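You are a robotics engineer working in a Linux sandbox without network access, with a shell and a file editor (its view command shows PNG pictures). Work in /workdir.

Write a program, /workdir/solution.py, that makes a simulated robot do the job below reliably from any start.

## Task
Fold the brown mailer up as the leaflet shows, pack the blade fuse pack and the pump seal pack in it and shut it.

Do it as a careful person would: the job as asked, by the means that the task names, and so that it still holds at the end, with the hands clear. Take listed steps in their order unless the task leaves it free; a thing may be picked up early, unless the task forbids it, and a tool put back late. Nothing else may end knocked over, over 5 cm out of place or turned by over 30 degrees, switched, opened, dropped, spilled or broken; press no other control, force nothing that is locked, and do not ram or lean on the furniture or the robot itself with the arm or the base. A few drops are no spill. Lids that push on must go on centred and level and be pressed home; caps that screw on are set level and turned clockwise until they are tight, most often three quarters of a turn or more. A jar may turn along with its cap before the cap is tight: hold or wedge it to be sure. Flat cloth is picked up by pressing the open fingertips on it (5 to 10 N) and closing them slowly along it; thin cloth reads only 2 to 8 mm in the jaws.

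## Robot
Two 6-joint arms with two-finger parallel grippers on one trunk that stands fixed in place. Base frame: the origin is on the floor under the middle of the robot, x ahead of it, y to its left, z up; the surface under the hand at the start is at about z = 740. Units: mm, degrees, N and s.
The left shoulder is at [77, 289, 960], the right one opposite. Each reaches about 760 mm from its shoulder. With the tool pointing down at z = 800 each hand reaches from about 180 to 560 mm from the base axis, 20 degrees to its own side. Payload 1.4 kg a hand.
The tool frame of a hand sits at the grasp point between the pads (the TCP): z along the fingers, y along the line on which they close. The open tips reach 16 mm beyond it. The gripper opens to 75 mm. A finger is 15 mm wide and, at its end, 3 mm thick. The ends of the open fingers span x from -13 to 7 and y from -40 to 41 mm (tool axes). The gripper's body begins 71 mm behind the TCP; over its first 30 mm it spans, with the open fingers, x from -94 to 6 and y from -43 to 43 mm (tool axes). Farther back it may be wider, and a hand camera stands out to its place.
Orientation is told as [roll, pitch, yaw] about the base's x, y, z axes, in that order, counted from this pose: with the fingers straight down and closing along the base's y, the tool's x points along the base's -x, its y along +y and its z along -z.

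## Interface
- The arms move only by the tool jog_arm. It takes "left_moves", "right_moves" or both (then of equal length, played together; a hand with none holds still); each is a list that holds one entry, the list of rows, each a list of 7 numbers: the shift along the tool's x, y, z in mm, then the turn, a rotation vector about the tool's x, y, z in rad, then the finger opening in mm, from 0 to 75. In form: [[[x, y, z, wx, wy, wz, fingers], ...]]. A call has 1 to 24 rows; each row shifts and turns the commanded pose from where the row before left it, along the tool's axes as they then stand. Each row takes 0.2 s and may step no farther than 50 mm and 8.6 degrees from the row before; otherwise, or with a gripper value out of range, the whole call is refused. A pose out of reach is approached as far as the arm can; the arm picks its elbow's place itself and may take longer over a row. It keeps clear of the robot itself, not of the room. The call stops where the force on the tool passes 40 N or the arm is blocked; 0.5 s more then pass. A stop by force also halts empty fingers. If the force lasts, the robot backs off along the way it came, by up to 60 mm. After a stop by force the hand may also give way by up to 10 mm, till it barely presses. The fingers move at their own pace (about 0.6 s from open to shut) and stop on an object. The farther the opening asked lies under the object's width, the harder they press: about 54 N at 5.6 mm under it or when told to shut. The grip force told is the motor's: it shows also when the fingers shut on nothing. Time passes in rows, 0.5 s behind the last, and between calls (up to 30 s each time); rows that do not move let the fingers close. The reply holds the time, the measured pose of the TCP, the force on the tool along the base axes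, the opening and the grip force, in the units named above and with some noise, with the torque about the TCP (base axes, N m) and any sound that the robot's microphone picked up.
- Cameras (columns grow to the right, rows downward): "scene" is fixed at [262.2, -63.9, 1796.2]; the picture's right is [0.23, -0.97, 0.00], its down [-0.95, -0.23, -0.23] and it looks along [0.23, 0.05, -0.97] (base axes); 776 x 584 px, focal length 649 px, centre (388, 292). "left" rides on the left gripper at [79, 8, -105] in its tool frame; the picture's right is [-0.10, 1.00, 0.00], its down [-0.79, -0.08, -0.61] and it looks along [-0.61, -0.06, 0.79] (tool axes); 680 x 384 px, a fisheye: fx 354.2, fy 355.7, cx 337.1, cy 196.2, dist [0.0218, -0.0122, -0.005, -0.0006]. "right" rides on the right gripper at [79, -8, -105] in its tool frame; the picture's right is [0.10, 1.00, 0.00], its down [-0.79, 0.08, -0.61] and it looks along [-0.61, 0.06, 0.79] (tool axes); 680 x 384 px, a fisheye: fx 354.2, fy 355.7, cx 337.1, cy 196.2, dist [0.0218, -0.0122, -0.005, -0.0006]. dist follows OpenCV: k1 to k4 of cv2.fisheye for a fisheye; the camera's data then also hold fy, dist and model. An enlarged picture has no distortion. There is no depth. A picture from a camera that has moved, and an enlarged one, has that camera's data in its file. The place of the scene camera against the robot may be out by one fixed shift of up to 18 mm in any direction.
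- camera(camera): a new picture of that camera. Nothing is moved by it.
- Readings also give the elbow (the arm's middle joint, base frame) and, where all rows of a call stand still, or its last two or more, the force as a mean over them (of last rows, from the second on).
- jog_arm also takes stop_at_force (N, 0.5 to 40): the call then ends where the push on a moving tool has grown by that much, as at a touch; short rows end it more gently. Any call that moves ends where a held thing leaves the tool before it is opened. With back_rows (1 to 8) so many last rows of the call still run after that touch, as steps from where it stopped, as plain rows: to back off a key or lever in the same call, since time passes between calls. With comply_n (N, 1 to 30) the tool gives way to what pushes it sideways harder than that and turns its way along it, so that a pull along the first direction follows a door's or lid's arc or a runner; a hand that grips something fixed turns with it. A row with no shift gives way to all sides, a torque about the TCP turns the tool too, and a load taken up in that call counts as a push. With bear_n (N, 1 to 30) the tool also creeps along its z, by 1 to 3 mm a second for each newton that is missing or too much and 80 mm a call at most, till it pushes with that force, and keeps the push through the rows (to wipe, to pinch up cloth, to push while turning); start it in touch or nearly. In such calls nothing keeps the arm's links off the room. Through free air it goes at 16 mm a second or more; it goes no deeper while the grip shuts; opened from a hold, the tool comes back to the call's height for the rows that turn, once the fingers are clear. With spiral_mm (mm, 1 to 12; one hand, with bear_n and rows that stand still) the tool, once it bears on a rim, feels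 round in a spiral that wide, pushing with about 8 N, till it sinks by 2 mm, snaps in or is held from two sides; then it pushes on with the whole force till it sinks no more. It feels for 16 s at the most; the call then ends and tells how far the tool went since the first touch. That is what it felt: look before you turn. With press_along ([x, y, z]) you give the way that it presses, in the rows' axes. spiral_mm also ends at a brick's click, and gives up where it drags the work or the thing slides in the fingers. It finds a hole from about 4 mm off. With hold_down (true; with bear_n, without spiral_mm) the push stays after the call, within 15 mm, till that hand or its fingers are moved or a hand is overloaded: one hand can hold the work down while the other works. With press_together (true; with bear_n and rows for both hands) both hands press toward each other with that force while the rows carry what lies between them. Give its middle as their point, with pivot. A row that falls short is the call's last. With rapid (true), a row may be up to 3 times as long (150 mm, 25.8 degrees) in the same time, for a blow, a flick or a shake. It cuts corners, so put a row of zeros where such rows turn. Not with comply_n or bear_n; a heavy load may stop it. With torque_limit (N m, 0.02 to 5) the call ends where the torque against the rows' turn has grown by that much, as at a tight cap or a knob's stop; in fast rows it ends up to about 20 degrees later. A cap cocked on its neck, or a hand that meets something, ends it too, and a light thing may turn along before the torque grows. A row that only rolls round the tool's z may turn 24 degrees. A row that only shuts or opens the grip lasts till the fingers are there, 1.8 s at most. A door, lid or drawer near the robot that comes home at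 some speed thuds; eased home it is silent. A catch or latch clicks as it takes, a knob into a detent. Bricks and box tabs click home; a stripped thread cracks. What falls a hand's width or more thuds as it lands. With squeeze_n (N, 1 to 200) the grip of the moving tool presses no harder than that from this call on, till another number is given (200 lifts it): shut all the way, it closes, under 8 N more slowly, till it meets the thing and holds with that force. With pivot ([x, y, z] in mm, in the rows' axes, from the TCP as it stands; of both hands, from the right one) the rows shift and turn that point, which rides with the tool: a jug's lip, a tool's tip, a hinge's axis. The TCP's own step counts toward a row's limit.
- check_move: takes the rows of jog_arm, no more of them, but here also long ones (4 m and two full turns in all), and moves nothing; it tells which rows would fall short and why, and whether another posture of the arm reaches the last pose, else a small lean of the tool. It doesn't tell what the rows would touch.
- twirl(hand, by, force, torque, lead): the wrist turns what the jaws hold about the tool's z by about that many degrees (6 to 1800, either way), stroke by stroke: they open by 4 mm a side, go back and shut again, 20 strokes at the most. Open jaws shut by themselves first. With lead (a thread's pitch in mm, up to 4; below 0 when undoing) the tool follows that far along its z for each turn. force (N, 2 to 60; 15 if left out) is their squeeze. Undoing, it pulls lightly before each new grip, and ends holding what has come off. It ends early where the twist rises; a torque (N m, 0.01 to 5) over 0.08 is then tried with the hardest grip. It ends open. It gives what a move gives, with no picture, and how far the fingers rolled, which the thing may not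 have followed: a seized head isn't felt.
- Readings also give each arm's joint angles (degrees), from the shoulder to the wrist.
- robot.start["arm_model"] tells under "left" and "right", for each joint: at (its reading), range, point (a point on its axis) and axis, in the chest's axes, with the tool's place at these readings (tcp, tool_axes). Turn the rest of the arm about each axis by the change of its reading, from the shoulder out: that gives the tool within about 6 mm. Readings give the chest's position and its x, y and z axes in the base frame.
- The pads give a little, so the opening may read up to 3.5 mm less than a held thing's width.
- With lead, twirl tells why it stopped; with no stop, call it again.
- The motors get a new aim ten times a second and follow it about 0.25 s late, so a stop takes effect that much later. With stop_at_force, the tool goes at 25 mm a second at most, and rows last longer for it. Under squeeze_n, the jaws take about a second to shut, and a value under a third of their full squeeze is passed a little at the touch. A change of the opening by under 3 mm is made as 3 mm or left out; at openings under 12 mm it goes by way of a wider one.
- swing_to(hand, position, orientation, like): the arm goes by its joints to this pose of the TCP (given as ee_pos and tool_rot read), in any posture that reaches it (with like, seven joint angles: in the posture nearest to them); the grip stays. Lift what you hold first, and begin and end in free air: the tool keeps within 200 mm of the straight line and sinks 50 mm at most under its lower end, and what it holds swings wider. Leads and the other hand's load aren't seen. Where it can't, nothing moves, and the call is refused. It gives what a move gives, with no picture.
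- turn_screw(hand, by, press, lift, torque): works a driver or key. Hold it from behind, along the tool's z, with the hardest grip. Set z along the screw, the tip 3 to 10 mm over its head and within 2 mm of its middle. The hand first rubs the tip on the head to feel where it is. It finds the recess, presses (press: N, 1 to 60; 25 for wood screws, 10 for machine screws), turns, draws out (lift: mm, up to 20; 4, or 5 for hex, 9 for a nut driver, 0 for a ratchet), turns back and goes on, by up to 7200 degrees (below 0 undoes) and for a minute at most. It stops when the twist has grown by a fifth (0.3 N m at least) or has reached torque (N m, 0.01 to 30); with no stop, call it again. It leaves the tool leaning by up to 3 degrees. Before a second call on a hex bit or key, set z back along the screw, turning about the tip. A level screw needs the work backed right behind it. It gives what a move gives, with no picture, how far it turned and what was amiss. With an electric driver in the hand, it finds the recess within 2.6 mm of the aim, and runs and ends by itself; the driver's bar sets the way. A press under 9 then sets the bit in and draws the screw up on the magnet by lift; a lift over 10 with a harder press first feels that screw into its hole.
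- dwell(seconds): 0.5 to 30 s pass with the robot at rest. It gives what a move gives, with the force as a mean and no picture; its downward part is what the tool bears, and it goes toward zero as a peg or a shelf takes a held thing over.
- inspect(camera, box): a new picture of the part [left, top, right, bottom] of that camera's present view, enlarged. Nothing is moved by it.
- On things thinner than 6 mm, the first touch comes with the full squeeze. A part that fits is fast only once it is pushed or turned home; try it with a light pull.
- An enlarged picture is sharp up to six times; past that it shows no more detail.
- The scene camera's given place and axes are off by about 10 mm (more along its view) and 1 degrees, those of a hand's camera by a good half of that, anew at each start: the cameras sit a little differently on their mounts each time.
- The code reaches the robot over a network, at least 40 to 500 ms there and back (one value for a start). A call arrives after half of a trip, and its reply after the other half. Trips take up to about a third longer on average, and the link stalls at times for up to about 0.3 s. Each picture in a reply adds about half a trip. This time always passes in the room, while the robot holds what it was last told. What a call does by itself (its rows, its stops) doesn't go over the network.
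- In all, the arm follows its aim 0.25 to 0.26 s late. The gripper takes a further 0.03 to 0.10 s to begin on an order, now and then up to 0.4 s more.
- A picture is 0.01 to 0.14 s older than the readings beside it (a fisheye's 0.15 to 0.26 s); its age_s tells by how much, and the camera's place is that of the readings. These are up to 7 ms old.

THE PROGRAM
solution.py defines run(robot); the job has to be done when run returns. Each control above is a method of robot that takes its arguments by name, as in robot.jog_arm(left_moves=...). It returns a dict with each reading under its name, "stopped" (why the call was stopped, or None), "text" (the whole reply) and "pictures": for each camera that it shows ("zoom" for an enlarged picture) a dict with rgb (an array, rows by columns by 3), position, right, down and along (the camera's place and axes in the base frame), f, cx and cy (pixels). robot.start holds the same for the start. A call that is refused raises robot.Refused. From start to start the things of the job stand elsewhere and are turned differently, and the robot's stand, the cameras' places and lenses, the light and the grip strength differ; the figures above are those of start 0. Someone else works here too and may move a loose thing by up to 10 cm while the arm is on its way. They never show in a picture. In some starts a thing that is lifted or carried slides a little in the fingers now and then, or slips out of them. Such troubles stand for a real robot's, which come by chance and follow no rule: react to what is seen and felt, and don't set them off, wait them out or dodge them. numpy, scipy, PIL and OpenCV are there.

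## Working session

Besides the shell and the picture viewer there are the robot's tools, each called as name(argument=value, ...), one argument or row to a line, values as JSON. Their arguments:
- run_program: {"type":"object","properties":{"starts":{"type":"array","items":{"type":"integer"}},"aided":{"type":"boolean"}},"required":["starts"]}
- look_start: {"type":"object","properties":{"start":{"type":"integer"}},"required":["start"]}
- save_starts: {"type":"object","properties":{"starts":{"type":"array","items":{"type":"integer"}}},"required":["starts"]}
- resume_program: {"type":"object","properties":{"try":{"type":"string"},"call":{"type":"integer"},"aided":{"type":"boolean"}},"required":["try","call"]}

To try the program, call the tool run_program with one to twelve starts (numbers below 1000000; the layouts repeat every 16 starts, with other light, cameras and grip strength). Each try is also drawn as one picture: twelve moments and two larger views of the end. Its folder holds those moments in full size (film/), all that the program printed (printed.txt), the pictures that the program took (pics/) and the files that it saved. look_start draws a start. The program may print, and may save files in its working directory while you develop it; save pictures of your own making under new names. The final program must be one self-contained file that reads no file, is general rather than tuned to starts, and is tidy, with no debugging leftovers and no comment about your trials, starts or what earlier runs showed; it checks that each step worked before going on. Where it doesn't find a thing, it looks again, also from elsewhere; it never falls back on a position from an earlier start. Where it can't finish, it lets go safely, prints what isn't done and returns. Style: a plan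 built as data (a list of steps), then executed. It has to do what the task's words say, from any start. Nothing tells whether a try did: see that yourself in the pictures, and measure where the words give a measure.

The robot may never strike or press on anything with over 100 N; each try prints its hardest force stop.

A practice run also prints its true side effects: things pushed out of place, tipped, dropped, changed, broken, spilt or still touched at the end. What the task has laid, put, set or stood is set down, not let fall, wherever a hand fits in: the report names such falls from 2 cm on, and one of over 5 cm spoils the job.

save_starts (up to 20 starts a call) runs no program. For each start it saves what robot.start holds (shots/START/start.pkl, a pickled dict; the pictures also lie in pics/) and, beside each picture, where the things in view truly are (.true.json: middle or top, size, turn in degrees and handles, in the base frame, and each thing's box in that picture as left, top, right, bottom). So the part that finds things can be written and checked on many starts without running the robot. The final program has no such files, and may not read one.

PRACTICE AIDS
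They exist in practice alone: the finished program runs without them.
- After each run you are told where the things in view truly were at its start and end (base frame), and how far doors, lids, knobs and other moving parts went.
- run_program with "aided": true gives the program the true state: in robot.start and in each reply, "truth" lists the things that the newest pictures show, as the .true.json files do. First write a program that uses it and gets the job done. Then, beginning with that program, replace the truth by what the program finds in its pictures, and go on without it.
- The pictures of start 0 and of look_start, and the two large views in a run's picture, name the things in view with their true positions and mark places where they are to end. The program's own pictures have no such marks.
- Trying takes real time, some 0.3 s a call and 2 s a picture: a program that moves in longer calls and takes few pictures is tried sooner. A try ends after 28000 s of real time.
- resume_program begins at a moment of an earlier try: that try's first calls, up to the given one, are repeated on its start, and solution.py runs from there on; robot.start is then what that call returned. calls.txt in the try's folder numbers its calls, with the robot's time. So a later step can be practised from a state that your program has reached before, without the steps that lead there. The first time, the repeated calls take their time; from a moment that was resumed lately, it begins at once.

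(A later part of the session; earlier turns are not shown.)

```bash
cd /workdir; cat dev/p1_geom.py dev/p2_arm.py dev/p3_mailer.py
```

```text
"""Fold a flat mailer into a box, pack two small packs in it and shut it, with two soft arms.

Work is planned in the mailer's frame: u along the box to the right, v toward the lid, w up, from the
middle of its floor. Moves are written for the right hand and mirrored for the left one.
"""
import itertools
import re
from contextlib import contextmanager
from typing import Callable, NamedTuple

import cv2
import numpy as np
from scipy.optimize import least_squares
from scipy.spatial.transform import Rotation

TABLE = 740.0
UP = np.array([0.0, 0.0, 1.0])
SIDE = {'left': -1, 'right': 1}
OTHER = {'left': 'right', 'right': 'left'}


class Failed(Exception):
    """A step did not work."""


# ---------------------------------------------------------------- geometry

def vec(*parts):
    return np.array(parts, float)


def unit(v):
    return np.asarray(v, float) / np.linalg.norm(v)


def rot(v):
    return Rotation.from_rotvec(v).as_matrix()


def rotvec(R):
    return Rotation.from_matrix(R).as_rotvec()


def rotz(degrees):
    return rot(UP * np.radians(degrees))


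def cos(degrees):
    return np.cos(np.radians(degrees))


def sin(degrees):
    return np.sin(np.radians(degrees))


def attitude(side, roll, out=0.0, forward=0.0, over=0.0):
    """Tool axes in the mailer's frame. The tool points down; at roll 0 it closes along u with its camera
    toward the robot, at roll 90 along v with its camera outward. It then leans outward and toward the robot,
    and last is turned over toward the robot about u."""
    down = np.array([[0.0, -1, 0], [-1, 0, 0], [0, 0, -1]])
    R = rot(np.radians([over, 0, 0])) @ rot(np.radians([forward, out, 0])) @ rotz(roll) @ down
    return np.diag([side, 1, 1]) @ R @ np.diag([1, side, 1])


# ---------------------------------------------------------------- the arms

LIMITS = np.array([[-148, 173], [-88, 118], [2, 175], [-88, 88], [2, 178], [-118, 118]], float)
UPPER_ARM, FOREARM, WRIST_LINK, ELBOW_BEND = 264.0, 252.2, 74.0, np.radians(13.75)
WRIST = vec(-44, 0, -166)
STIFFNESS = np.radians([80, 80, 80, 10, 10, 10])    # N m per degree
FRICTION = vec(0.33, 1.25, 0.85, 0.9, 0.65, 0.6)    # degrees by which a moving joint trails its command
DROOP = vec(0, -0.08, -0.2, 0.05, 0, 0)
SAG = vec(0, 0.06, 0.1, 0.25, 0.3, 0)               # degrees per N m that the readings do not show
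SLACK = vec(0.2, 0.04, 0, 0.02, 0.08, 0.07)
ROW_TIME = 0.2
CHEST = 170, 875                                    # the robot's chest fills what is behind this x and under this z
HULL = np.array([(0, 0, 16)] + [(x, y, z) for x, half, z in ((6, 60, -50), (-94, 45, -60), (100, 22, -98), (100, 22, -125),
                                                             (-44, 35, -170)) for y in (-half, half)], float)


def forward_kinematics(side, q):
    """TCP, tool axes, and each joint's axis and a point on it."""
    q1, q2, q3, q4, q5, q6 = np.radians(q)
    out = vec(np.cos(q1), side * np.sin(q1), 0)
    across = vec(-out[1], out[0], 0)

    def way(a):
        return out * np.sin(a) + UP * np.cos(a)

    foot = vec(60, -300 * side, 960)
    shoulder = foot + 20 * out
    elbow = shoulder + UPPER_ARM * way(q2)
    knuckle = elbow + FOREARM * way(q2 + q3 - ELBOW_BEND)
    link, normal = way(q2 + q3 + q4), way(q2 + q3 + q4 - np.pi / 2)
    wrist = knuckle + WRIST_LINK * link
    z = link * np.sin(q5) + side * across * np.cos(q5)
    x = -normal * np.cos(q6) - side * np.cross(z, normal) * np.sin(q6)
    R = np.c_[x, np.cross(z, x), z]
    axes = np.array([side * UP, across, across, across, -side * normal, side * z])
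    return wrist - R @ WRIST, R, axes, np.array([foot, shoulder, elbow, knuckle, wrist, wrist])


def inverse_kinematics(side, p, R):
    """Joint angles, and their least margin to a limit in degrees (below zero: out of reach)."""
    v = p + R @ WRIST - vec(60, -300 * side, 960)
    out = unit([v[0], v[1], 0])
    z = R[:, 2]
    a = np.arctan2(z @ out, z[2]) % (2 * np.pi)
    link, normal = out * np.sin(a) + UP * np.cos(a), UP * np.sin(a) - out * np.cos(a)
    q5 = np.arctan2(z @ link, side * z @ np.cross(UP, out))
    q6 = np.arctan2(-side * R[:, 0] @ np.cross(z, normal), -R[:, 0] @ normal)
    w = v - 20 * out - WRIST_LINK * link
    reach = np.hypot(w @ out, w[2])
    bend = np.arccos(np.clip((reach ** 2 - UPPER_ARM ** 2 - FOREARM ** 2) / (2 * UPPER_ARM * FOREARM), -1, 1))
    q2 = np.arctan2(w @ out, w[2]) % (2 * np.pi)
    q2 -= np.arctan2(FOREARM * np.sin(bend), UPPER_ARM + FOREARM * np.cos(bend))
    q3 = bend + ELBOW_BEND
    q = np.degrees([side * np.arctan2(v[1], v[0]), q2, q3, a - q2 - q3, q5, q6])
    return q, min((q - LIMITS[:, 0]).min(), (LIMITS[:, 1] - q).min(), (505 - reach) / 2)


def levers(side, q, point):
    """Joint torques in N m for each newton along the base's axes at a point of the tool."""
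    p, R, axes, origins = forward_kinematics(side, q)
    return np.cross(axes, (p + R @ point - origins) / 1000)


def weight_torques(side, q):
    p, R, axes, at = forward_kinematics(side, q)
    masses = ((1.2, (at[1] + at[2]) / 2, 2), (1.0, (at[2] + at[3]) / 2, 3), (0.45, at[3], 3), (0.4, at[4], 4),
              (0.75, p + R @ vec(-44, 0, -90), 6))
    torques = np.zeros(6)
    for mass, centre, joints in masses:
        torques[:joints] -= 9.81 * mass * np.cross(axes, (centre - at) / 1000)[:joints, 2]
    return torques


def arm_balls(shoulder, elbow, knuckle, wrist):
    """Rows of centre and radius of balls that cover the arm; its forearm is cranked, and a motor stands out at its wrist."""
    across = unit(np.cross(UP, knuckle - shoulder))
    crank = knuckle + rot(ELBOW_BEND * across) @ (elbow - knuckle) * np.cos(ELBOW_BEND)
    motor = np.cross(unit(wrist - knuckle), across)
    links = ((shoulder, elbow, 50), (elbow, crank, 58), (crank, (2 * crank + knuckle) / 3, 58), (crank, knuckle, 48),
             (knuckle, wrist, 52), (wrist, wrist + 64 * motor, 46))
    return [(*point, radius) for a, b, radius in links for point in np.linspace(a, b, int(np.linalg.norm(b - a) / 35) + 2)]


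class Aim:
    """Where a fingertip is to be in the base frame, and the force it is to exert there.
    finger: -1 or 1 for the tip on that side of the tool's y, 0 for the middle between the tips."""

    def __init__(self, tip, R, gap, finger=0, push=(0, 0, 0), pace=150.0):
        self.tip, self.R, self.gap, self.finger, self.pace = np.array(tip, float), R, gap, finger, pace
        self.push = np.array(push, float)

    @property
    def point(self):
        return vec(1, self.finger * self.gap / 2, 16)

    @property
    def tcp(self):
        return self.tip - self.R @ self.point

    def margin(self, side):
        """How freely the arm takes this pose: below zero it meets a joint's limit or the robot's chest."""
        hull = self.tcp + HULL @ self.R.T
        clear = np.maximum(hull[:, 0] - CHEST[0], hull[:, 2] - CHEST[1]).min()
        q, slack = inverse_kinematics(side, self.tcp, self.R)
        return min(slack, q[4] - 12, clear / 3)

    def by_finger(self, finger):
        shift = self.R[:, 1] * (finger - self.finger) * self.gap / 2
        return Aim(self.tip + shift, self.R, self.gap, finger, self.push, self.pace)

    def rows_to(self, goal):
        start = self.by_finger(goal.finger)
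        step = goal.pace * ROW_TIME
        turn = np.linalg.norm(rotvec(start.R.T @ goal.R))
        load = np.linalg.norm((goal.push - start.push) * vec(1, 1, 0.3))
        return int(np.ceil(max(1, np.linalg.norm(goal.tip - start.tip) / step, turn / min(0.13, step / 70), load / 1.2,
                               abs(goal.gap - start.gap) / 20 * abs(goal.finger))))

    def toward(self, goal, rows):
        start = self.by_finger(goal.finger)
        turn = rotvec(start.R.T @ goal.R)
        for t in np.arange(1, rows + 1) / rows:
            yield Aim(start.tip + t * (goal.tip - start.tip), start.R @ rot(t * turn),
                      start.gap + t * (goal.gap - start.gap), goal.finger,
                      start.push + t * (goal.push - start.push), goal.pace)


class Hand:
    """One arm, with what is known of the difference between its readings and its true pose."""

    def __init__(self, name, reply):
        self.name, self.side = name, SIDE[name]
        self.offset, self.sag, self.slack, self.heading = np.zeros(6), SAG, SLACK, np.zeros(6)
        self.read(reply)
        self.opening = float(min(75, self.width))
        self.command, self.aim = self.reading, Aim(*self.reading, self.opening)
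        self.aim = self.here()
        place, axes = camera_pose(reply['pictures'][name])
        p, R = self.reading
        self.lens = self.mount = R.T @ (place - p), rot(rotvec(R.T @ axes))

    def read(self, reply):
        R = Rotation.from_euler('xyz', reply[self.name + '_tool_rot'], degrees=True).as_matrix()
        self.reading = np.array(reply[self.name + '_ee_pos'], float), R @ np.diag([-1.0, 1, -1])
        self.q = inverse_kinematics(self.side, *self.reading)[0]
        self.width = reply[self.name + '_finger_gap']

    def flex(self, q, heading, load=0.0):
        return self.offset + self.sag * (weight_torques(self.side, q) - load) - self.slack * heading

    def joints(self):
        return self.q + self.flex(self.q, self.heading, levers(self.side, self.q, self.aim.point) @ self.aim.push)

    def pose(self):
        return forward_kinematics(self.side, self.joints())[:2]

    def here(self, finger=0):
        p, R = self.pose()
        return Aim(p + R @ vec(1, 0, 16), R, self.opening).by_finger(finger)

    def camera(self):
        p, R = self.pose()
        return p + R @ self.lens[0], R @ self.lens[1]

    def balls(self, whole=True):
        """Rows of centre and radius of balls that cover the gripper; if whole, also its camera and the arm."""
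        parts = [(x, y, -80, 34) for x in (-70, -20) for y in (-45, 0, 45)]
        for z, thick, back in ((11, 3, -9), (0, 5, -20), (-13, 9, -32), (-28, 16, -46), (-46, 26, -80)):
            parts += [(x, side * (self.width + thick) / 2, z, thick / 2 + 8) for side in (-1, 1)
                      for x in np.linspace(2, back + 4, 4)]
        if whole:
            parts += [(87, 0, -115, 30), (55, 0, -120, 18), (25, 0, -120, 18), (-44, 0, -125, 48), (0, 0, -190, 55)]
        parts, (p, R) = np.array(parts, float), self.pose()
        parts[:, :3] = p + parts[:, :3] @ R.T
        return np.r_[parts, arm_balls(*forward_kinematics(self.side, self.joints())[3][1:5])] if whole else parts

    def eased(self, aim):
        """The aim, leaned about its fingertip as little as keeps the joints' commands off their limits."""
        def leaned(turn):
            return Aim(aim.tip, rot(turn) @ aim.R, aim.gap, aim.finger, aim.push, aim.pace)

        def excess(trial):
            q, margin = inverse_kinematics(self.side, trial.tcp, trial.R)
            q = q - self.offset + levers(self.side, q, trial.point) @ trial.push / STIFFNESS
            return 2.5 - min(margin, (q - LIMITS[:, 0]).min(), (LIMITS[:, 1] - q).min())

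        for _ in range(4):
            over = excess(aim)
            if over < 0.1:
                break
            slope = np.array([over - excess(leaned(0.01 * axis)) for axis in np.eye(3)]) / 0.01 + 1e-6
            aim = leaned(unit(slope) * min(0.1, over / np.linalg.norm(slope)))
        return aim

    def commands(self, aims):
        """For each aim the pose to command: ahead of it by the joints' friction and by their give under its push."""
        before = inverse_kinematics(self.side, self.aim.tcp, self.aim.R)[0]
        load = levers(self.side, before, self.aim.point) @ self.aim.push
        heading, opening = self.heading, self.opening
        for k, aim in enumerate(map(self.eased, aims)):
            q = inverse_kinematics(self.side, aim.tcp, aim.R)[0]
            torque = levers(self.side, q, aim.point) @ aim.push
            travel = q - (before if k else self.joints())
            heading = np.where(np.abs(torque - load) > 0.03, np.sign(torque - load), heading)
            heading = np.where(np.abs(travel) > (0.015 if k else 0.12), np.sign(travel), heading)
            before, load = q, torque
            q = q - self.flex(q, heading, torque) + DROOP + FRICTION * heading + torque / STIFFNESS
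            final = aims[-1].gap
            if abs(aim.gap - opening) >= 3 and (aim.gap == final or abs(aim.gap - final) >= 3):
                opening = float(aim.gap)
            yield forward_kinematics(self.side, q)[:2], aim, heading, opening


def jog_rows(start, goal, opening, count):
    (p0, R0), (p1, R1) = start, goal
    shift, turn = R0.T @ (p1 - p0) / count, rotvec(R0.T @ R1) / count
    return [[*map(float, rot(-k * turn) @ shift), *map(float, turn), opening] for k in range(count)]


def jog_count(start, goal):
    (p0, R0), (p1, R1) = start, goal
    return int(np.ceil(max(np.linalg.norm(p1 - p0) / 48, np.linalg.norm(rotvec(R0.T @ R1)) / 0.145, 1)))


class Rig:
    """Both arms and the cameras."""

    def __init__(self, robot):
        self.robot = robot
        self.hands = {name: Hand(name, robot.start) for name in SIDE}
        self.clicks = 0

    def take(self, reply):
        for hand in self.hands.values():
            hand.read(reply)
        self.clicks += reply['text'].count('click')
        return reply

    def move(self, paths, carrying=False, **options):
        """Lead each hand through its list of aims, both in step. False if the robot stopped on the way."""
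        aims = {name: [self.hands[name].aim] for name in paths}
        for k in range(max(map(len, paths.values()))):
            goals = {name: path[min(k, len(path) - 1)] for name, path in paths.items()}
            rows = max(aims[name][-1].rows_to(goal) for name, goal in goals.items())
            for name, goal in goals.items():
                aims[name] += aims[name][-1].toward(goal, rows)
        steps = list(zip(*[self.hands[name].commands(aims[name][1:]) for name in paths]))
        hands = [self.hands[name] for name in paths]
        while steps:
            rows, sent = {hand.name: [] for hand in hands}, []
            while steps:
                count = max(jog_count(hand.command, step[0]) for hand, step in zip(hands, steps[0]))
                if len(sent) + count > 24:
                    break
                sent += [steps[0]] * count
                for hand, step in zip(hands, steps.pop(0)):
                    rows[hand.name] += jog_rows(hand.command, step[0], step[3], count)
                    hand.command, hand.aim, hand.heading, hand.opening = step
            reply = self.jog(rows, **options)
            slipped = re.search(r'row (\d+).*held thing left', reply['text'])
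            if slipped and not carrying:
                steps = sent[int(slipped.group(1)) - 1:] + steps
            elif reply['stopped'] or 'out of reach' in reply['text']:
                return False
        return True

    def jog(self, rows, **options):
        reply = self.take(self.robot.jog_arm(**{name + '_moves': [part] for name, part in rows.items()}, **options))
        for hand in self.hands.values():
            if reply['stopped'] or 'out of reach' in reply['text'] and hand.name in rows:
                self.restart(hand, reply, resume=hand.name not in rows)
        return reply

    def restart(self, hand, reply, resume):
        """Make the commanded pose known again, after a move that did not run as commanded; resume: push on as before."""
        hand.command = hand.reading
        try:
            self.take(self.robot.swing_to(hand=hand.name, position=reply[hand.name + '_ee_pos'],
                                          orientation=reply[hand.name + '_tool_rot'],
                                          like=reply[hand.name + '_joint angles']))
        except self.robot.Refused:
            pass
        aim, hand.aim = hand.aim, hand.here()
        if resume and aim.push.any():
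            self.move({hand.name: [aim]})

    def grip(self, name, opening, squeeze=200):
        """Move the fingers alone; the width at which they come to rest."""
        hand = self.hands[name]
        hand.aim = hand.aim.by_finger(0)
        hand.opening = hand.aim.gap = float(opening)
        for _ in range(3):
            before = hand.width
            self.jog({name: [[0.0] * 6 + [hand.opening]] * 2}, squeeze_n=squeeze)
            if abs(hand.width - before) < 1 or abs(hand.width - opening) < 3.5:
                break
        return hand.width

    def wait(self, seconds):
        self.take(self.robot.dwell(seconds=seconds))

    def picture(self, camera, box=None):
        if box:
            return self.robot.inspect(camera=camera, box=box)['pictures']['zoom']
        return self.robot.camera(camera=camera)['pictures'][camera]



# ---------------------------------------------------------------- the mailer

CARD = 2.7
ENTRY = 62    # the lid's angle from which on the tuck flap is behind the front wall


def mirrored(outline):
    return [(-u, v) for u, v in outline[::-1]]


def symmetric(half):
    return half + mirrored(half)


def lay_out_panels():
    """name: (parent, a point on the crease, the crease's axis, the outline when flat)."""
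    ear = [(95, 59.6), (143.5, 59.6), (147.6, 63.8), (147.6, 101.3), (122.8, 115.5), (95, 117.4)]
    panels = {
        'floor': (None, None, None, symmetric([(98.3, -56.5), (98.3, 56.5)])),
        'front': ('floor', (0, -56.5), (-1, 0), symmetric(
            [(0, -108.7), (5.7, -110.2), (9.5, -114.2), (11.5, -119.5), (95.8, -119.5), (95.8, -56.5)])[:-1]),
        'back': ('floor', (0, 56.5), (1, 0), symmetric([(95.8, 56.5), (95.8, 120)])),
        'lid': ('back', (0, 119.6), (1, 0), symmetric([(87.8, 119.6), (87.8, 229.2)])),
        'tuck': ('lid', (0, 229.2), (1, 0), symmetric(
            [(82.2, 229.2), (82.2, 263.6), (80.8, 270.5), (75.5, 278.4), (68.5, 282.9), (61.5, 284.4)])),
    }
    flaps = (
        ('front ear', 'front', 95, [(u, -v) for u, v in ear[::-1]]),
        ('back ear', 'back', 95, ear),
        ('wing', 'lid', 86.8, [(86.8, 121.8), (96.2, 123), (104, 126.2), (113.2, 132.5), (123, 142.2), (132.4, 154.2),
                               (140.8, 168), (140.8, 202.8), (86.8, 222.4)]),
        ('outer', 'floor', 98.3, [(98.3, -56.7), (104.5, -58.2), (162.3, -58.2), (162.3, 58.2), (104.5, 58.2),
                                  (98.3, 56.7)]),
        ('top', 'outer', 161.3, [(161.3, -54), (168.1, -54), (168.1, 54), (161.3, 54)]),
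        ('inner', 'top', 168.1, [(168.1, -53.8), (229.7, -50.8), (229.7, -41), (232.6, -38.4), (232.6, -20.8),
                                 (229.7, -18), (229.7, 18), (232.6, 20.8), (232.6, 38.4), (229.7, 41), (229.7, 50.8),
                                 (168.1, 53.8)]),
    )
    for name, side in SIDE.items():
        for flap, parent, crease, outline in flaps:
            panels[f'{name} {flap}'] = (parent if parent in panels else f'{name} {parent}', (crease * side, 0),
                                        (0, -side), outline if side > 0 else mirrored(outline))
    return panels


PANELS = lay_out_panels()
LARGE = 'front', 'back', 'lid', 'tuck', 'left outer', 'right outer'


def panel_frames(angles):
    """For each panel the turn and shift that take it from the flat blank to where these crease angles put it."""
    frames = {'floor': (np.eye(3), np.zeros(3))}
    for name, (parent, point, axis, _) in PANELS.items():
        if parent:
            R, t = frames[parent]
            fold, crease = rot(np.radians(angles.get(name, 0)) * vec(*axis, 0)), vec(*point, CARD / 2)
            frames[name] = R @ fold, t + R @ (crease - fold @ crease)
    return frames


# ---------------------------------------------------------------- cameras

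def camera_pose(picture):
    return np.array(picture['position'], float), np.c_[picture['right'], picture['down'], picture['along']]


def project(picture, points):
    """Pixels of points given in the camera's frame."""
    x, y, z = np.moveaxis(points, -1, 0)
    if picture.get('model') == 'fisheye':
        radius = np.hypot(x, y) + 1e-9
        angle = np.arctan2(radius, z)
        scale = angle * np.polyval([*picture['dist'][::-1], 1], np.minimum(angle, 1.3) ** 2) / radius
    else:
        scale = 1 / np.maximum(z, 1e-3)
    return np.stack([picture['cx'] + picture['f'] * x * scale,
                     picture['cy'] + picture.get('fy', picture['f']) * y * scale], -1)
```

```bash
cd /workdir; grep -v '^      \.\|!!' runs/083_start23/log.txt | tail -50; ls runs/083_start23; cat dev/dbg.py
```

```text
0 find the blank call 0 t=0
   cal [8, 9] 0.69
   #42 481,-76,-81 d8,-9,-1 q729/756 v3
3 slide the blank to the middle call 50 t=66
   #60 397,-9,-81 d9,-6,-2 q755/790 v3
3 slide the blank to the middle call 60 t=93
   #70 387,-1,-89 d9,-7,-2 q747/784 v3
4 calibrate the arms there call 70 t=109
   cal [9, 9] 0.81
   #114 387,-1,-89 d9,-7,-2 q741/781 v3
6 lift the front and back walls call 114 t=179
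   #118 386,-1,-89 d8,-7,-2 q395/413 v2 eBL=-4(0)
   #152 382,-3,-88 d9,-7,-1 q653/682 v3 F=62 B=45
7 fold the back wall up call 152 t=262
   #156 383,-4,-89 d9,-6,-2 q422/439 v2
   #176 299,7,-111 d9,-4,-1 q417/436 v2 B=49 oR=5
7 fold the back wall up call 176 t=315
  >>#177 right hand out of reach, approached as far as the arm can: row 6 (row 6: the arm would meet the robot's body; short by 18.0 mm and 5.0 degrees)
  >>#189 right hand out of reach, approached as far as the arm can: row 3 (row 3: the arm would meet the robot's body; short by 7.0 mm and 1.0 degrees)
   #195 300,7,-111 d9,-3,-1 q415/438 v2 B=38(41)
7 fold the back wall up call 195 t=367
  >>#196 right hand out of reach, approached as far as the arm can: row 5 (row 5: the arm would meet the robot's body; short by 11.0 mm and 4.0 degrees)
  >>#209 right hand out of reach, approached as far as the arm can: row 3 (row 3: the arm would meet the robot's body; short by 5.0 mm and 1.0 degrees)
   #215 300,7,-111 d9,-3,-1 q419/440 v2 B=35(38)
FAILED 7 fold the back wall up call 215 | ['B=35(38)']
calls.txt
ck_00.pkl
ck_03.pkl
ck_04.pkl
ck_06.pkl
ck_07.pkl
film
film.png
log.txt
pics
printed.txt
see_0042.pkl
see_0060.pkl
see_0070.pkl
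see_0114.pkl
see_0118.pkl
see_0152.pkl
see_0156.pkl
see_0176.pkl
see_0195.pkl
see_0215.pkl
solution.py


# ======================= development only
import pickle, base64, sys
np.set_printoptions(precision=1, suppress=True, linewidth=200)
TN = {'front wall': 'front', 'back wall': 'back', 'tuck flap': 'tuck', 'lid': 'lid'}
for _n in SIDE:
    TN.update({f'{_n} front ear': f'{_n} front ear', f'{_n} back ear': f'{_n} back ear', f'{_n} outer wall': f'{_n} outer',
               f'{_n} wall top': f'{_n} top', f'{_n} inner wall': f'{_n} inner', f'{_n} lid wing': f'{_n} wing'})
def short(n): return {'front': 'F', 'back': 'B', 'lid': 'lid', 'tuck': 'tk'}.get(n) or (('e' + n.split()[1][0].upper()) if 'ear' in n else n.split()[1][0]) + n[0].upper()
class Spy:
    def __init__(s, robot, n=0):
        s._r, s.n, s.start, s.Refused, s.T, s.ang, s.seen = robot, n, robot.start, robot.Refused, {}, {}, []
        s.upd(robot.start)
    def upd(s, r):
        s.time = r.get('time', getattr(s, 'time', 0))
        if r.get('truth') is not None:
            s.seen = []
            for t in r['truth']:
                s.T[t['name']] = t
                if 'now' in t and t['name'][13:] in TN: s.ang[TN[t['name'][13:]]] = t['now']; s.seen.append(TN[t['name'][13:]])
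    def __getattr__(s, k):
        f = getattr(s._r, k)
        def g(**a):
            r = f(**a); s.n += 1; s.upd(r)
            if k != 'camera' and k != 'inspect' and not globals().get('FAKE'):
                for l in r['text'].split('\n'):
                    if l and not l.startswith(('time', 'left_', 'right_', 'chest', 'left joints', 'right joints', 'stops so far')): log(f'  >>#{s.n} ' + l[:170], not re.search('held thing|click', l))
            return r
        return g
def gripper_cloud(gap):
    P = []; L = []
    for z in (16, 12, 8, 4, 0, -5, -10, -15, -21, -28, -35, -42, -50, -56):
        t = np.interp(-z, [-16, 0, 15, 28, 42, 56], [2, 5, 9, 16, 26, 26]); x0 = np.interp(-z, [-16, 25, 40, 50], [-5, -43, -62, -94])
        for x in np.linspace(x0, 6.5, int((6.5 - x0) / 7) + 2):
            for s in (-1, 1):
                for y in (0, t): P.append([x, s * (gap / 2 + y), z]); L.append('tip' if z > -1 else 'finger')
    def box(x0, x1, y0, y1, z0, z1, name):
        for x in np.linspace(x0, x1, int((x1 - x0) / 11) + 2):
            for y in np.linspace(y0, y1, int((y1 - y0) / 11) + 2):
                for z in np.linspace(z0, z1, int((z1 - z0) / 11) + 2):
                    if x in (x0, x1) or y in (y0, y1) or z in (z0, z1): P.append([x, y, z]); L.append(name)
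    box(-94, 6, -43, 43, -85, -56, 'body'); box(77, 97, -12, 12, -125, -98, 'cam'); box(-15, 77, -5, 5, -127, -117, 'stalk')
    for z in np.linspace(-200, -85, 10):
        for a in np.arange(0, 360, 24): P.append([-44 + 31 * cos(a), 31 * sin(a), z]); L.append('wrist')
    return np.array(P), np.array(L)
_CL = {}
def cloud(aim):
    g = int(round(aim.gap / 3) * 3)
    if g not in _CL: _CL[g] = gripper_cloud(g)
    return aim.tcp + _CL[g][0] @ aim.R.T, _CL[g][1]
ARMS = 42; _JOB = []
def check_aims(rig, paths):
    from scipy.spatial import cKDTree
    worst = {}
    def note(k, v, txt):
        if k not in worst or v < worst[k][0]: worst[k] = (v, txt)
    def cmd(n, a):
        q = inverse_kinematics(SIDE[n], a.tcp, a.R)[0]; p, R = forward_kinematics(SIDE[n], q + levers(SIDE[n], q, a.point) @ a.push / STIFFNESS)[:2]
        return Aim(p + R @ vec(1, 0, 16), R, a.gap)
    for k in range(max(map(len, paths.values()))):
        A = {n: (paths[n][min(k, len(paths[n]) - 1)] if n in paths else rig.hands[n].aim) for n in SIDE}
        for tag, B in (('', A), ('cmd', {n: cmd(n, a) for n, a in A.items()})):
            C = {n: cloud(a) for n, a in B.items()}
            for n in paths:
                a = B[n]; q, m = inverse_kinematics(SIDE[n], a.tcp, a.R); P, L = C[n]
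                if m < 3 or not 12 < q[4] < 165: note(n + ' ik', m, f'{tag} wp{k} q={q}')
                h = np.maximum(P[:, 0] - 163, P[:, 2] - 865); i = h.argmin()
                if h[i] < 6: note(n + ' chest', h[i], f'{tag} wp{k} {L[i]}')
                h = np.where(L == 'tip', 99, P[:, 2] - TABLE - (L != 'finger') * 4); i = h.argmin()
                if h[i] < 1 and not tag: note(n + ' table', h[i], f'wp{k} {L[i]}')
            d, j = cKDTree(C['left'][0]).query(C['right'][0]); d = d - 22 * (np.isin(C['right'][1], ('cam', 'stalk')) | np.isin(C['left'][1][j], ('cam', 'stalk'))); i = d.argmin()
            if d[i] < 14: note('hands', d[i], f"{tag} wp{k} R {C['right'][1][i]} L {C['left'][1][j[i]]}")
            if not tag and _JOB and globals().get('FAKE'):
                for n in paths:
                    a = B[n]; ax, at = forward_kinematics(SIDE[n], inverse_kinematics(SIDE[n], a.tcp, a.R)[0])[2:]; o = -SIDE[n] * ax[4]; e1 = ax[3]; e2 = np.cross(o, e1)
                    mot = np.array([at[4] + o * d + r * (cos(t) * e1 + sin(t) * e2) for d in (35, 55, 78, 100) for t in range(0, 360, 20) for r in (16, 33)])
                    keep = ~np.isin(C[n][1], ('tip', 'finger')); P = np.r_[C[n][0][keep], mot]; L = np.r_[C[n][1][keep], ['motor'] * len(mot)]; sh = _JOB[0].shape
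                    for j, name in enumerate(NAMES):
                        Q = (P - sh.t[j]) @ sh.R[j]; near = np.flatnonzero(np.abs(Q[:, 2] - 1.35) < 14)
                        for i in near:
                            e = max(0, -cv2.pointPolygonTest(np.float32(PANELS[name][3]), (float(Q[i, 0]), float(Q[i, 1])), True)); d = np.hypot(e, Q[i, 2] - 1.35) - 1.35
                            if d < 10: note(f'{n} {L[i]} vs {name}', d, f'wp{k}')
                    if mot[:, 2].min() < TABLE + 25: note(n + ' motor table', mot[:, 2].min() - TABLE, f'wp{k}')
            K = {}
            for n, a in B.items():
                ax, at = forward_kinematics(SIDE[n], inverse_kinematics(SIDE[n], a.tcp, a.R)[0])[2:]; o = -SIDE[n] * ax[4]
                K[n] = np.r_[np.linspace(at[2], at[3], 14), np.linspace(at[3], at[4], 4), np.linspace(at[4], at[4] + 80 * o, 5), np.linspace(at[3], at[4] + 80 * o, 5)]
            d = min(cKDTree(K['left']).query(K['right'])[0].min() - 76, *(cKDTree(K[n]).query(C[OTHER[n]][0])[0].min() - 38 for n in SIDE))
            if d < ARMS: note('arms', d, f'{tag} wp{k}')
    for k, (v, txt) in worst.items(): log(f'  !! {sys._getframe(4).f_code.co_name}:{sys._getframe(4).f_lineno} {k} {v:.0f} {txt}', globals().get('FAKE'))
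_move = Rig.move
def _checked(s, paths, **o):
    check_aims(s, paths); return _move(s, paths, **o)
Rig.move = _checked

HOLDS['floor'] = ((25, 6, 0), (90, 35, 12), 28, 105)
def save(J, k):
    S = J.rig.robot; d = {a: v for a, v in J.__dict__.items() if a != 'rig'}; d['shape'] = (J.shape.origin, J.shape.yaw, J.shape.angles)
    pickle.dump(dict(job=d, n=S.n, T=S.T, ang=S.ang, k=k, scene0={**S.start['pictures']['scene'], 'rgb': S.start['pictures']['scene']['rgb'].shape},
                     hands={n: {**h.__dict__, 'aim': h.aim.__dict__} for n, h in J.rig.hands.items()}), open(f'ck_{k:02d}.pkl', 'wb'))
def restore(robot):
    d = pickle.loads(base64.b64decode(STATE)); J = Job.__new__(Job); J.__dict__.update(d['job']); J.shape = Shape(*J.shape)
    J.rig = Rig.__new__(Rig); J.rig.clicks = 0; J.__dict__.setdefault('locked', set()); J.__dict__.setdefault('loose', set()); S = J.rig.robot = Spy(robot, d['n']); J.rig.hands = {}
    S.T = {**d['T'], **S.T}; S.ang = {**d['ang'], **S.ang}; S.start = {'pictures': {'scene': {**d['scene0'], 'rgb': np.zeros(d['scene0']['rgb'], 'u1')}}}
    for n, v in d['hands'].items():
        h = J.rig.hands[n] = Hand.__new__(Hand); h.__dict__.update(v); h.aim = Aim(**v['aim'])
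    return J, FIRST or d['k']
_FIT = []; _LAST = {}
_view = Bench.view
def view(J, camera, enlarged=False):
    v = _view(J, camera, enlarged); v.cam, v.seen = camera, set(J.rig.robot.seen); return v
Bench.view = view
_support = View.support
def support(v, shape):
    r = _support(v, shape); _FIT.append(r); return r
View.support = support
def pack_view(c, v): return dict(cam=c, png=cv2.imencode('.png', v.picture['rgb'])[1], meta={k: x for k, x in v.picture.items() if k != 'rgb'}, place=v.place, axes=v.axes, balls=v.balls)
_measure = Bench.measure
def measure(J, views, expected):
    if globals().get('FAKE'):
        J.shape = Shape(J.shape.origin, J.shape.yaw, {**J.shape.angles, **expected}); return 99
    S = J.rig.robot; b = J.shape; lead = _measure(J, views, expected); ok = lead is not None; s = J.shape; m = S.T.get('brown mailer')
    fd = np.sum(_FIT[-len(views):], 0); del _FIT[:]; _SEEN = set().union(*[v.seen for v in views])
    pickle.dump(dict(views=[pack_view(v.cam, v) for v in views], before=(b.origin, b.yaw, b.angles), after=(s.origin, s.yaw, s.angles), expected=expected, ok=ok, lead=lead, locked=set(J.locked), ang=dict(S.ang), seen=set(_SEEN), T=dict(S.T)), open(f'see_{S.n:04d}.pkl', 'wb'))
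    out = ''
    for n in NAMES[1:]:
        t = S.ang.get(n) if n in _SEEN else None; a = s.angles[n]
        if n in expected or abs(a - _LAST.get(n, 0)) > 4 or t is not None and abs(t - a) > 5: out += f' {short(n)}={a:.0f}' + (f'({t:.0f})' if t is not None and abs(t - a) > 2 else ''); _LAST[n] = a
    line = f"{'' if ok else 'BAD '}{s.origin[0]:.0f},{s.origin[1]:.0f},{s.yaw:.0f}" + (f" d{s.origin[0] - m['centre'][0]:.0f},{s.origin[1] - m['centre'][1]:.0f},{s.yaw - m['yaw']:.0f}" + (f" tilt{m['tilt']}" if m['tilt'] else '') if m else '') + f' q{fd[0]}/{fd[1]} v{len(views)}' + (f' L{lead:.0f}' if ok and lead < 99 else '') + out
    log(f'   #{S.n} {line}', not ok); _ROW.append(out.strip()); return lead
Bench.measure = measure
_ROW = []
def log(line, loud=False):
    open('log.txt', 'a').write(line + '\n')
    if loud or LOUD: print(line)
_calibrate = calibrate
def calibrate(hands, views, *a):
    r = _calibrate(hands, views, *a); log(f'   cal {[len(v) for v in views.values()]} {r[2]:.2f}'); return r
_run = Bench.run
def traced(J, paths, **o):
    r = _checked(J, paths, **o); f = sys._getframe(1)
    while f.f_code.co_name in ('run', 'follow', 'carry'): f = f.f_back
    job = f.f_locals.get('self'); S = J.robot; out = ''
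    if isinstance(job, Bench):
        for n in paths:
            w = job.way(n); out += f' {n[0]}{w.tip().round()} e{(w.tip() - w.local(w.hand.aim)).round()} p{w.flip * (w.M.T @ w.hand.aim.push)} g{w.hand.width:.0f}'.replace('. ', ' ').replace('.]', ']').replace('  ', ' ').replace('[ ', '[')
    ch = ' '.join(f'{short(n)}={a:.0f}' for n, a in S.ang.items() if abs(a - _TR.get(n, 0)) > 1.5); _TR.update({n: a for n, a in S.ang.items() if abs(a - _TR.get(n, 0)) > 1.5}); m = S.T.get('brown mailer')
    open('log.txt', 'a').write(f"      .{S.n} {f.f_code.co_name}{'' if r else ' STOP'}{out} | {ch} | {'%.0f %.0f %.0f' % (*m['centre'][:2], m['yaw']) if m else ''}{' tilt%s' % m['tilt'] if m and m['tilt'] else ''}\n"); return r
_TR = {}
Rig.move = traced
class Enough(Exception): pass
LAYOUTS = [(402,-40),(437,-188),(451,-157),(467,-24),(360,-90),(414,-7),(321,-76),(473,-67),(468,72),(486,45),(333,-35),(297,18),(423,-52),(287,-42),(311,-129),(413,-31)]
FAULTS = {}; _FAULT = set()
_grip0 = Rig.grip
def _grip(s, name, opening, squeeze=200):
    r = _grip0(s, name, opening, squeeze)
    if sys._getframe(1).f_code.co_name == 'roll_side' and f'clamp {name}' in _FAULT:
        s.clicks = int(opening == 0)
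        if opening: _FAULT.discard(f'clamp {name}'); log('   FAULT clamp skipped', True)
    return r
if not globals().get('FAKE'): Rig.grip = _grip
def run(robot):
    J, first = restore(robot) if STATE and robot.start['time'] > 5 else (Job(Spy(robot)), 0); S = J.rig.robot; summary = []; _JOB.append(J); plan = []; saved = set(); count = {}
    if not first and 'brown mailer' in S.T: _FAULT.update(FAULTS.get(int(np.argmin(np.linalg.norm(np.array(LAYOUTS) - S.T['brown mailer']['centre'][:2], axis=1))), ()))
    _FAULT.update(globals().get('FAULT', ()))
    def wrap(k, step):
        def act(J, *a):
            count[k] = count.get(k, 0) + 1
            if k >= LAST: save(J, k); raise Enough
            if k not in saved: save(J, k); saved.add(k)
            summary.append(k); log(f'{k} {step.what} call {S.n} t={S.time:.0f}'); del _ROW[:]; J.count = count[k]
            return step.action(J, *a)
        def done(J, *a):
            return True if k < first and not summary else step.done(J, *a)
        return step._replace(action=act, done=done)
    try:
        undone = execute(J, [wrap(k, s) for k, s in enumerate(PLAN)])
        if undone: log(f'FAILED {len(PLAN) - len(undone)} {undone[0].what} call {S.n} | {_ROW[-4:]}', True)
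        else: J.finish()
    except Enough: undone = 1
    print('steps', *summary, '' if undone else 'DONE', f't={S.time:.0f}')
```

```bash
cd /workdir; sed -n '/^7 fold the back wall up call 152/,/call 176/p' runs/083_start23/log.txt | cut -c1-220; sed -n 150,178p runs/083_start23/calls.txt | cut -c1-200
```

```text
7 fold the back wall up call 152 t=262
      .153 press l[178 -2  6] e[-2 -2 6] p[-0 0 0] g64 |  | 374 3 -87
      .154 press l[178 -7  5] e[0 -5 2] p[-0  0 -22] g64 |  | 374 2 -87
   #156 383,-4,-89 d9,-6,-2 q422/439 v2
  !! back_wall_at:1359 right ik -2 cmd wp2 q=[  0.1  76.6  33.6  71.5  30.  -42.8]
      .157 back_wall_at r[105 171 67] e[-1 4 4] p[0 0 0] g0 | B=44 | 291 10 -110
      .158 back_wall_at r[106 157 80] e[-0 1 2] p[0 -0.1 0.1] g0 |  | 291 10 -110
      .159 back_wall_at r[108 140 93] e[2 -4 -3] p[0 -0.4 0 ] g0 |  | 291 10 -110
      .160 back_wall_at r[106 128 110] e[-0 -0 -0] p[-0.2 -0.2 0.3] g0 |  | 291 10 -110
      .161 back_wall_at r[105 108 123] e[-1 -2 -0] p[-0.2 -0.4 0.3] g0 |  | 291 10 -110
      .162 back_wall_at r[106 88 133] e[0 -2 -1] p[-0.1 -0.5 0.3] g0 | B=49 | 291 10 -110
      .163 back_wall_at r[106 64 136] e[-0 -3 -1] p[-0.1 -0.5 0.2] g0 | B=53 | 291 10 -110
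      .164 back_wall_at r[105 40 134] e[-1 -4 -1] p[-0.1 -0.6 -0 ] g0 | B=56 | 291 10 -110
      .165 back_wall_at r[106 19 129] e[-0 -3 -0] p[-0 -0.6 -0.3] g0 | B=60 | 291 10 -110
      .166 back_wall_at r[106 -2 123] e[-0 -3 -0] p[0 -0.5 -0.5] g0 | B=66 | 291 10 -110
      .167 back_wall_at r[107 -20 110] e[1 -1 -2] p[0 -0.3 -0.7] g0 | B=70 | 291 10 -110
      .168 back_wall_at r[107 -35 96] e[1 1 1] p[-0 -0.2 -0.8] g0 | B=75 | 291 10 -110
      .169 back_wall_at r[107 -49 77] e[1 1 -1] p[-0.1 -0.1 -1 ] g0 | B=80 | 291 10 -110
      .170 back_wall_at r[106 -59 61] e[0 1 4] p[-0.2 0 -1 ] g0 | B=76 wR=5 | 291 10 -110
      .172 back_wall_at r[201 45 156] e[0 1 5] p[0 0 0] g0 | B=51 wR=1 | 290 11 -110
      .173 see r[228 -39 240] e[-1 -1 7] p[0 0 0] g0 |  | 290 11 -110
   #176 299,7,-111 d9,-4,-1 q417/436 v2 B=49 oR=5
7 fold the back wall up call 176 t=315
150 261.9 s inspect
151 262.2 s camera
152 262.4 s camera
153 267.2 s jog_arm
154 269.0 s jog_arm
155 269.1 s inspect
156 269.3 s camera
157 273.8 s jog_arm
158 274.8 s jog_arm
159 275.9 s jog_arm
160 277.0 s jog_arm
161 278.0 s jog_arm
162 279.0 s jog_arm
163 280.0 s jog_arm
164 281.1 s jog_arm
165 282.1 s jog_arm
166 283.1 s jog_arm
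167 284.1 s jog_arm
168 285.1 s jog_arm
169 286.0 s jog_arm
170 287.1 s jog_arm
171 307.6 s dwell
172 312.3 s jog_arm
173 314.9 s jog_arm
174 314.9 s inspect
175 315.2 s camera
176 316.3 s camera
177 322.5 s jog_arm
178 323.3 s swing_to
```

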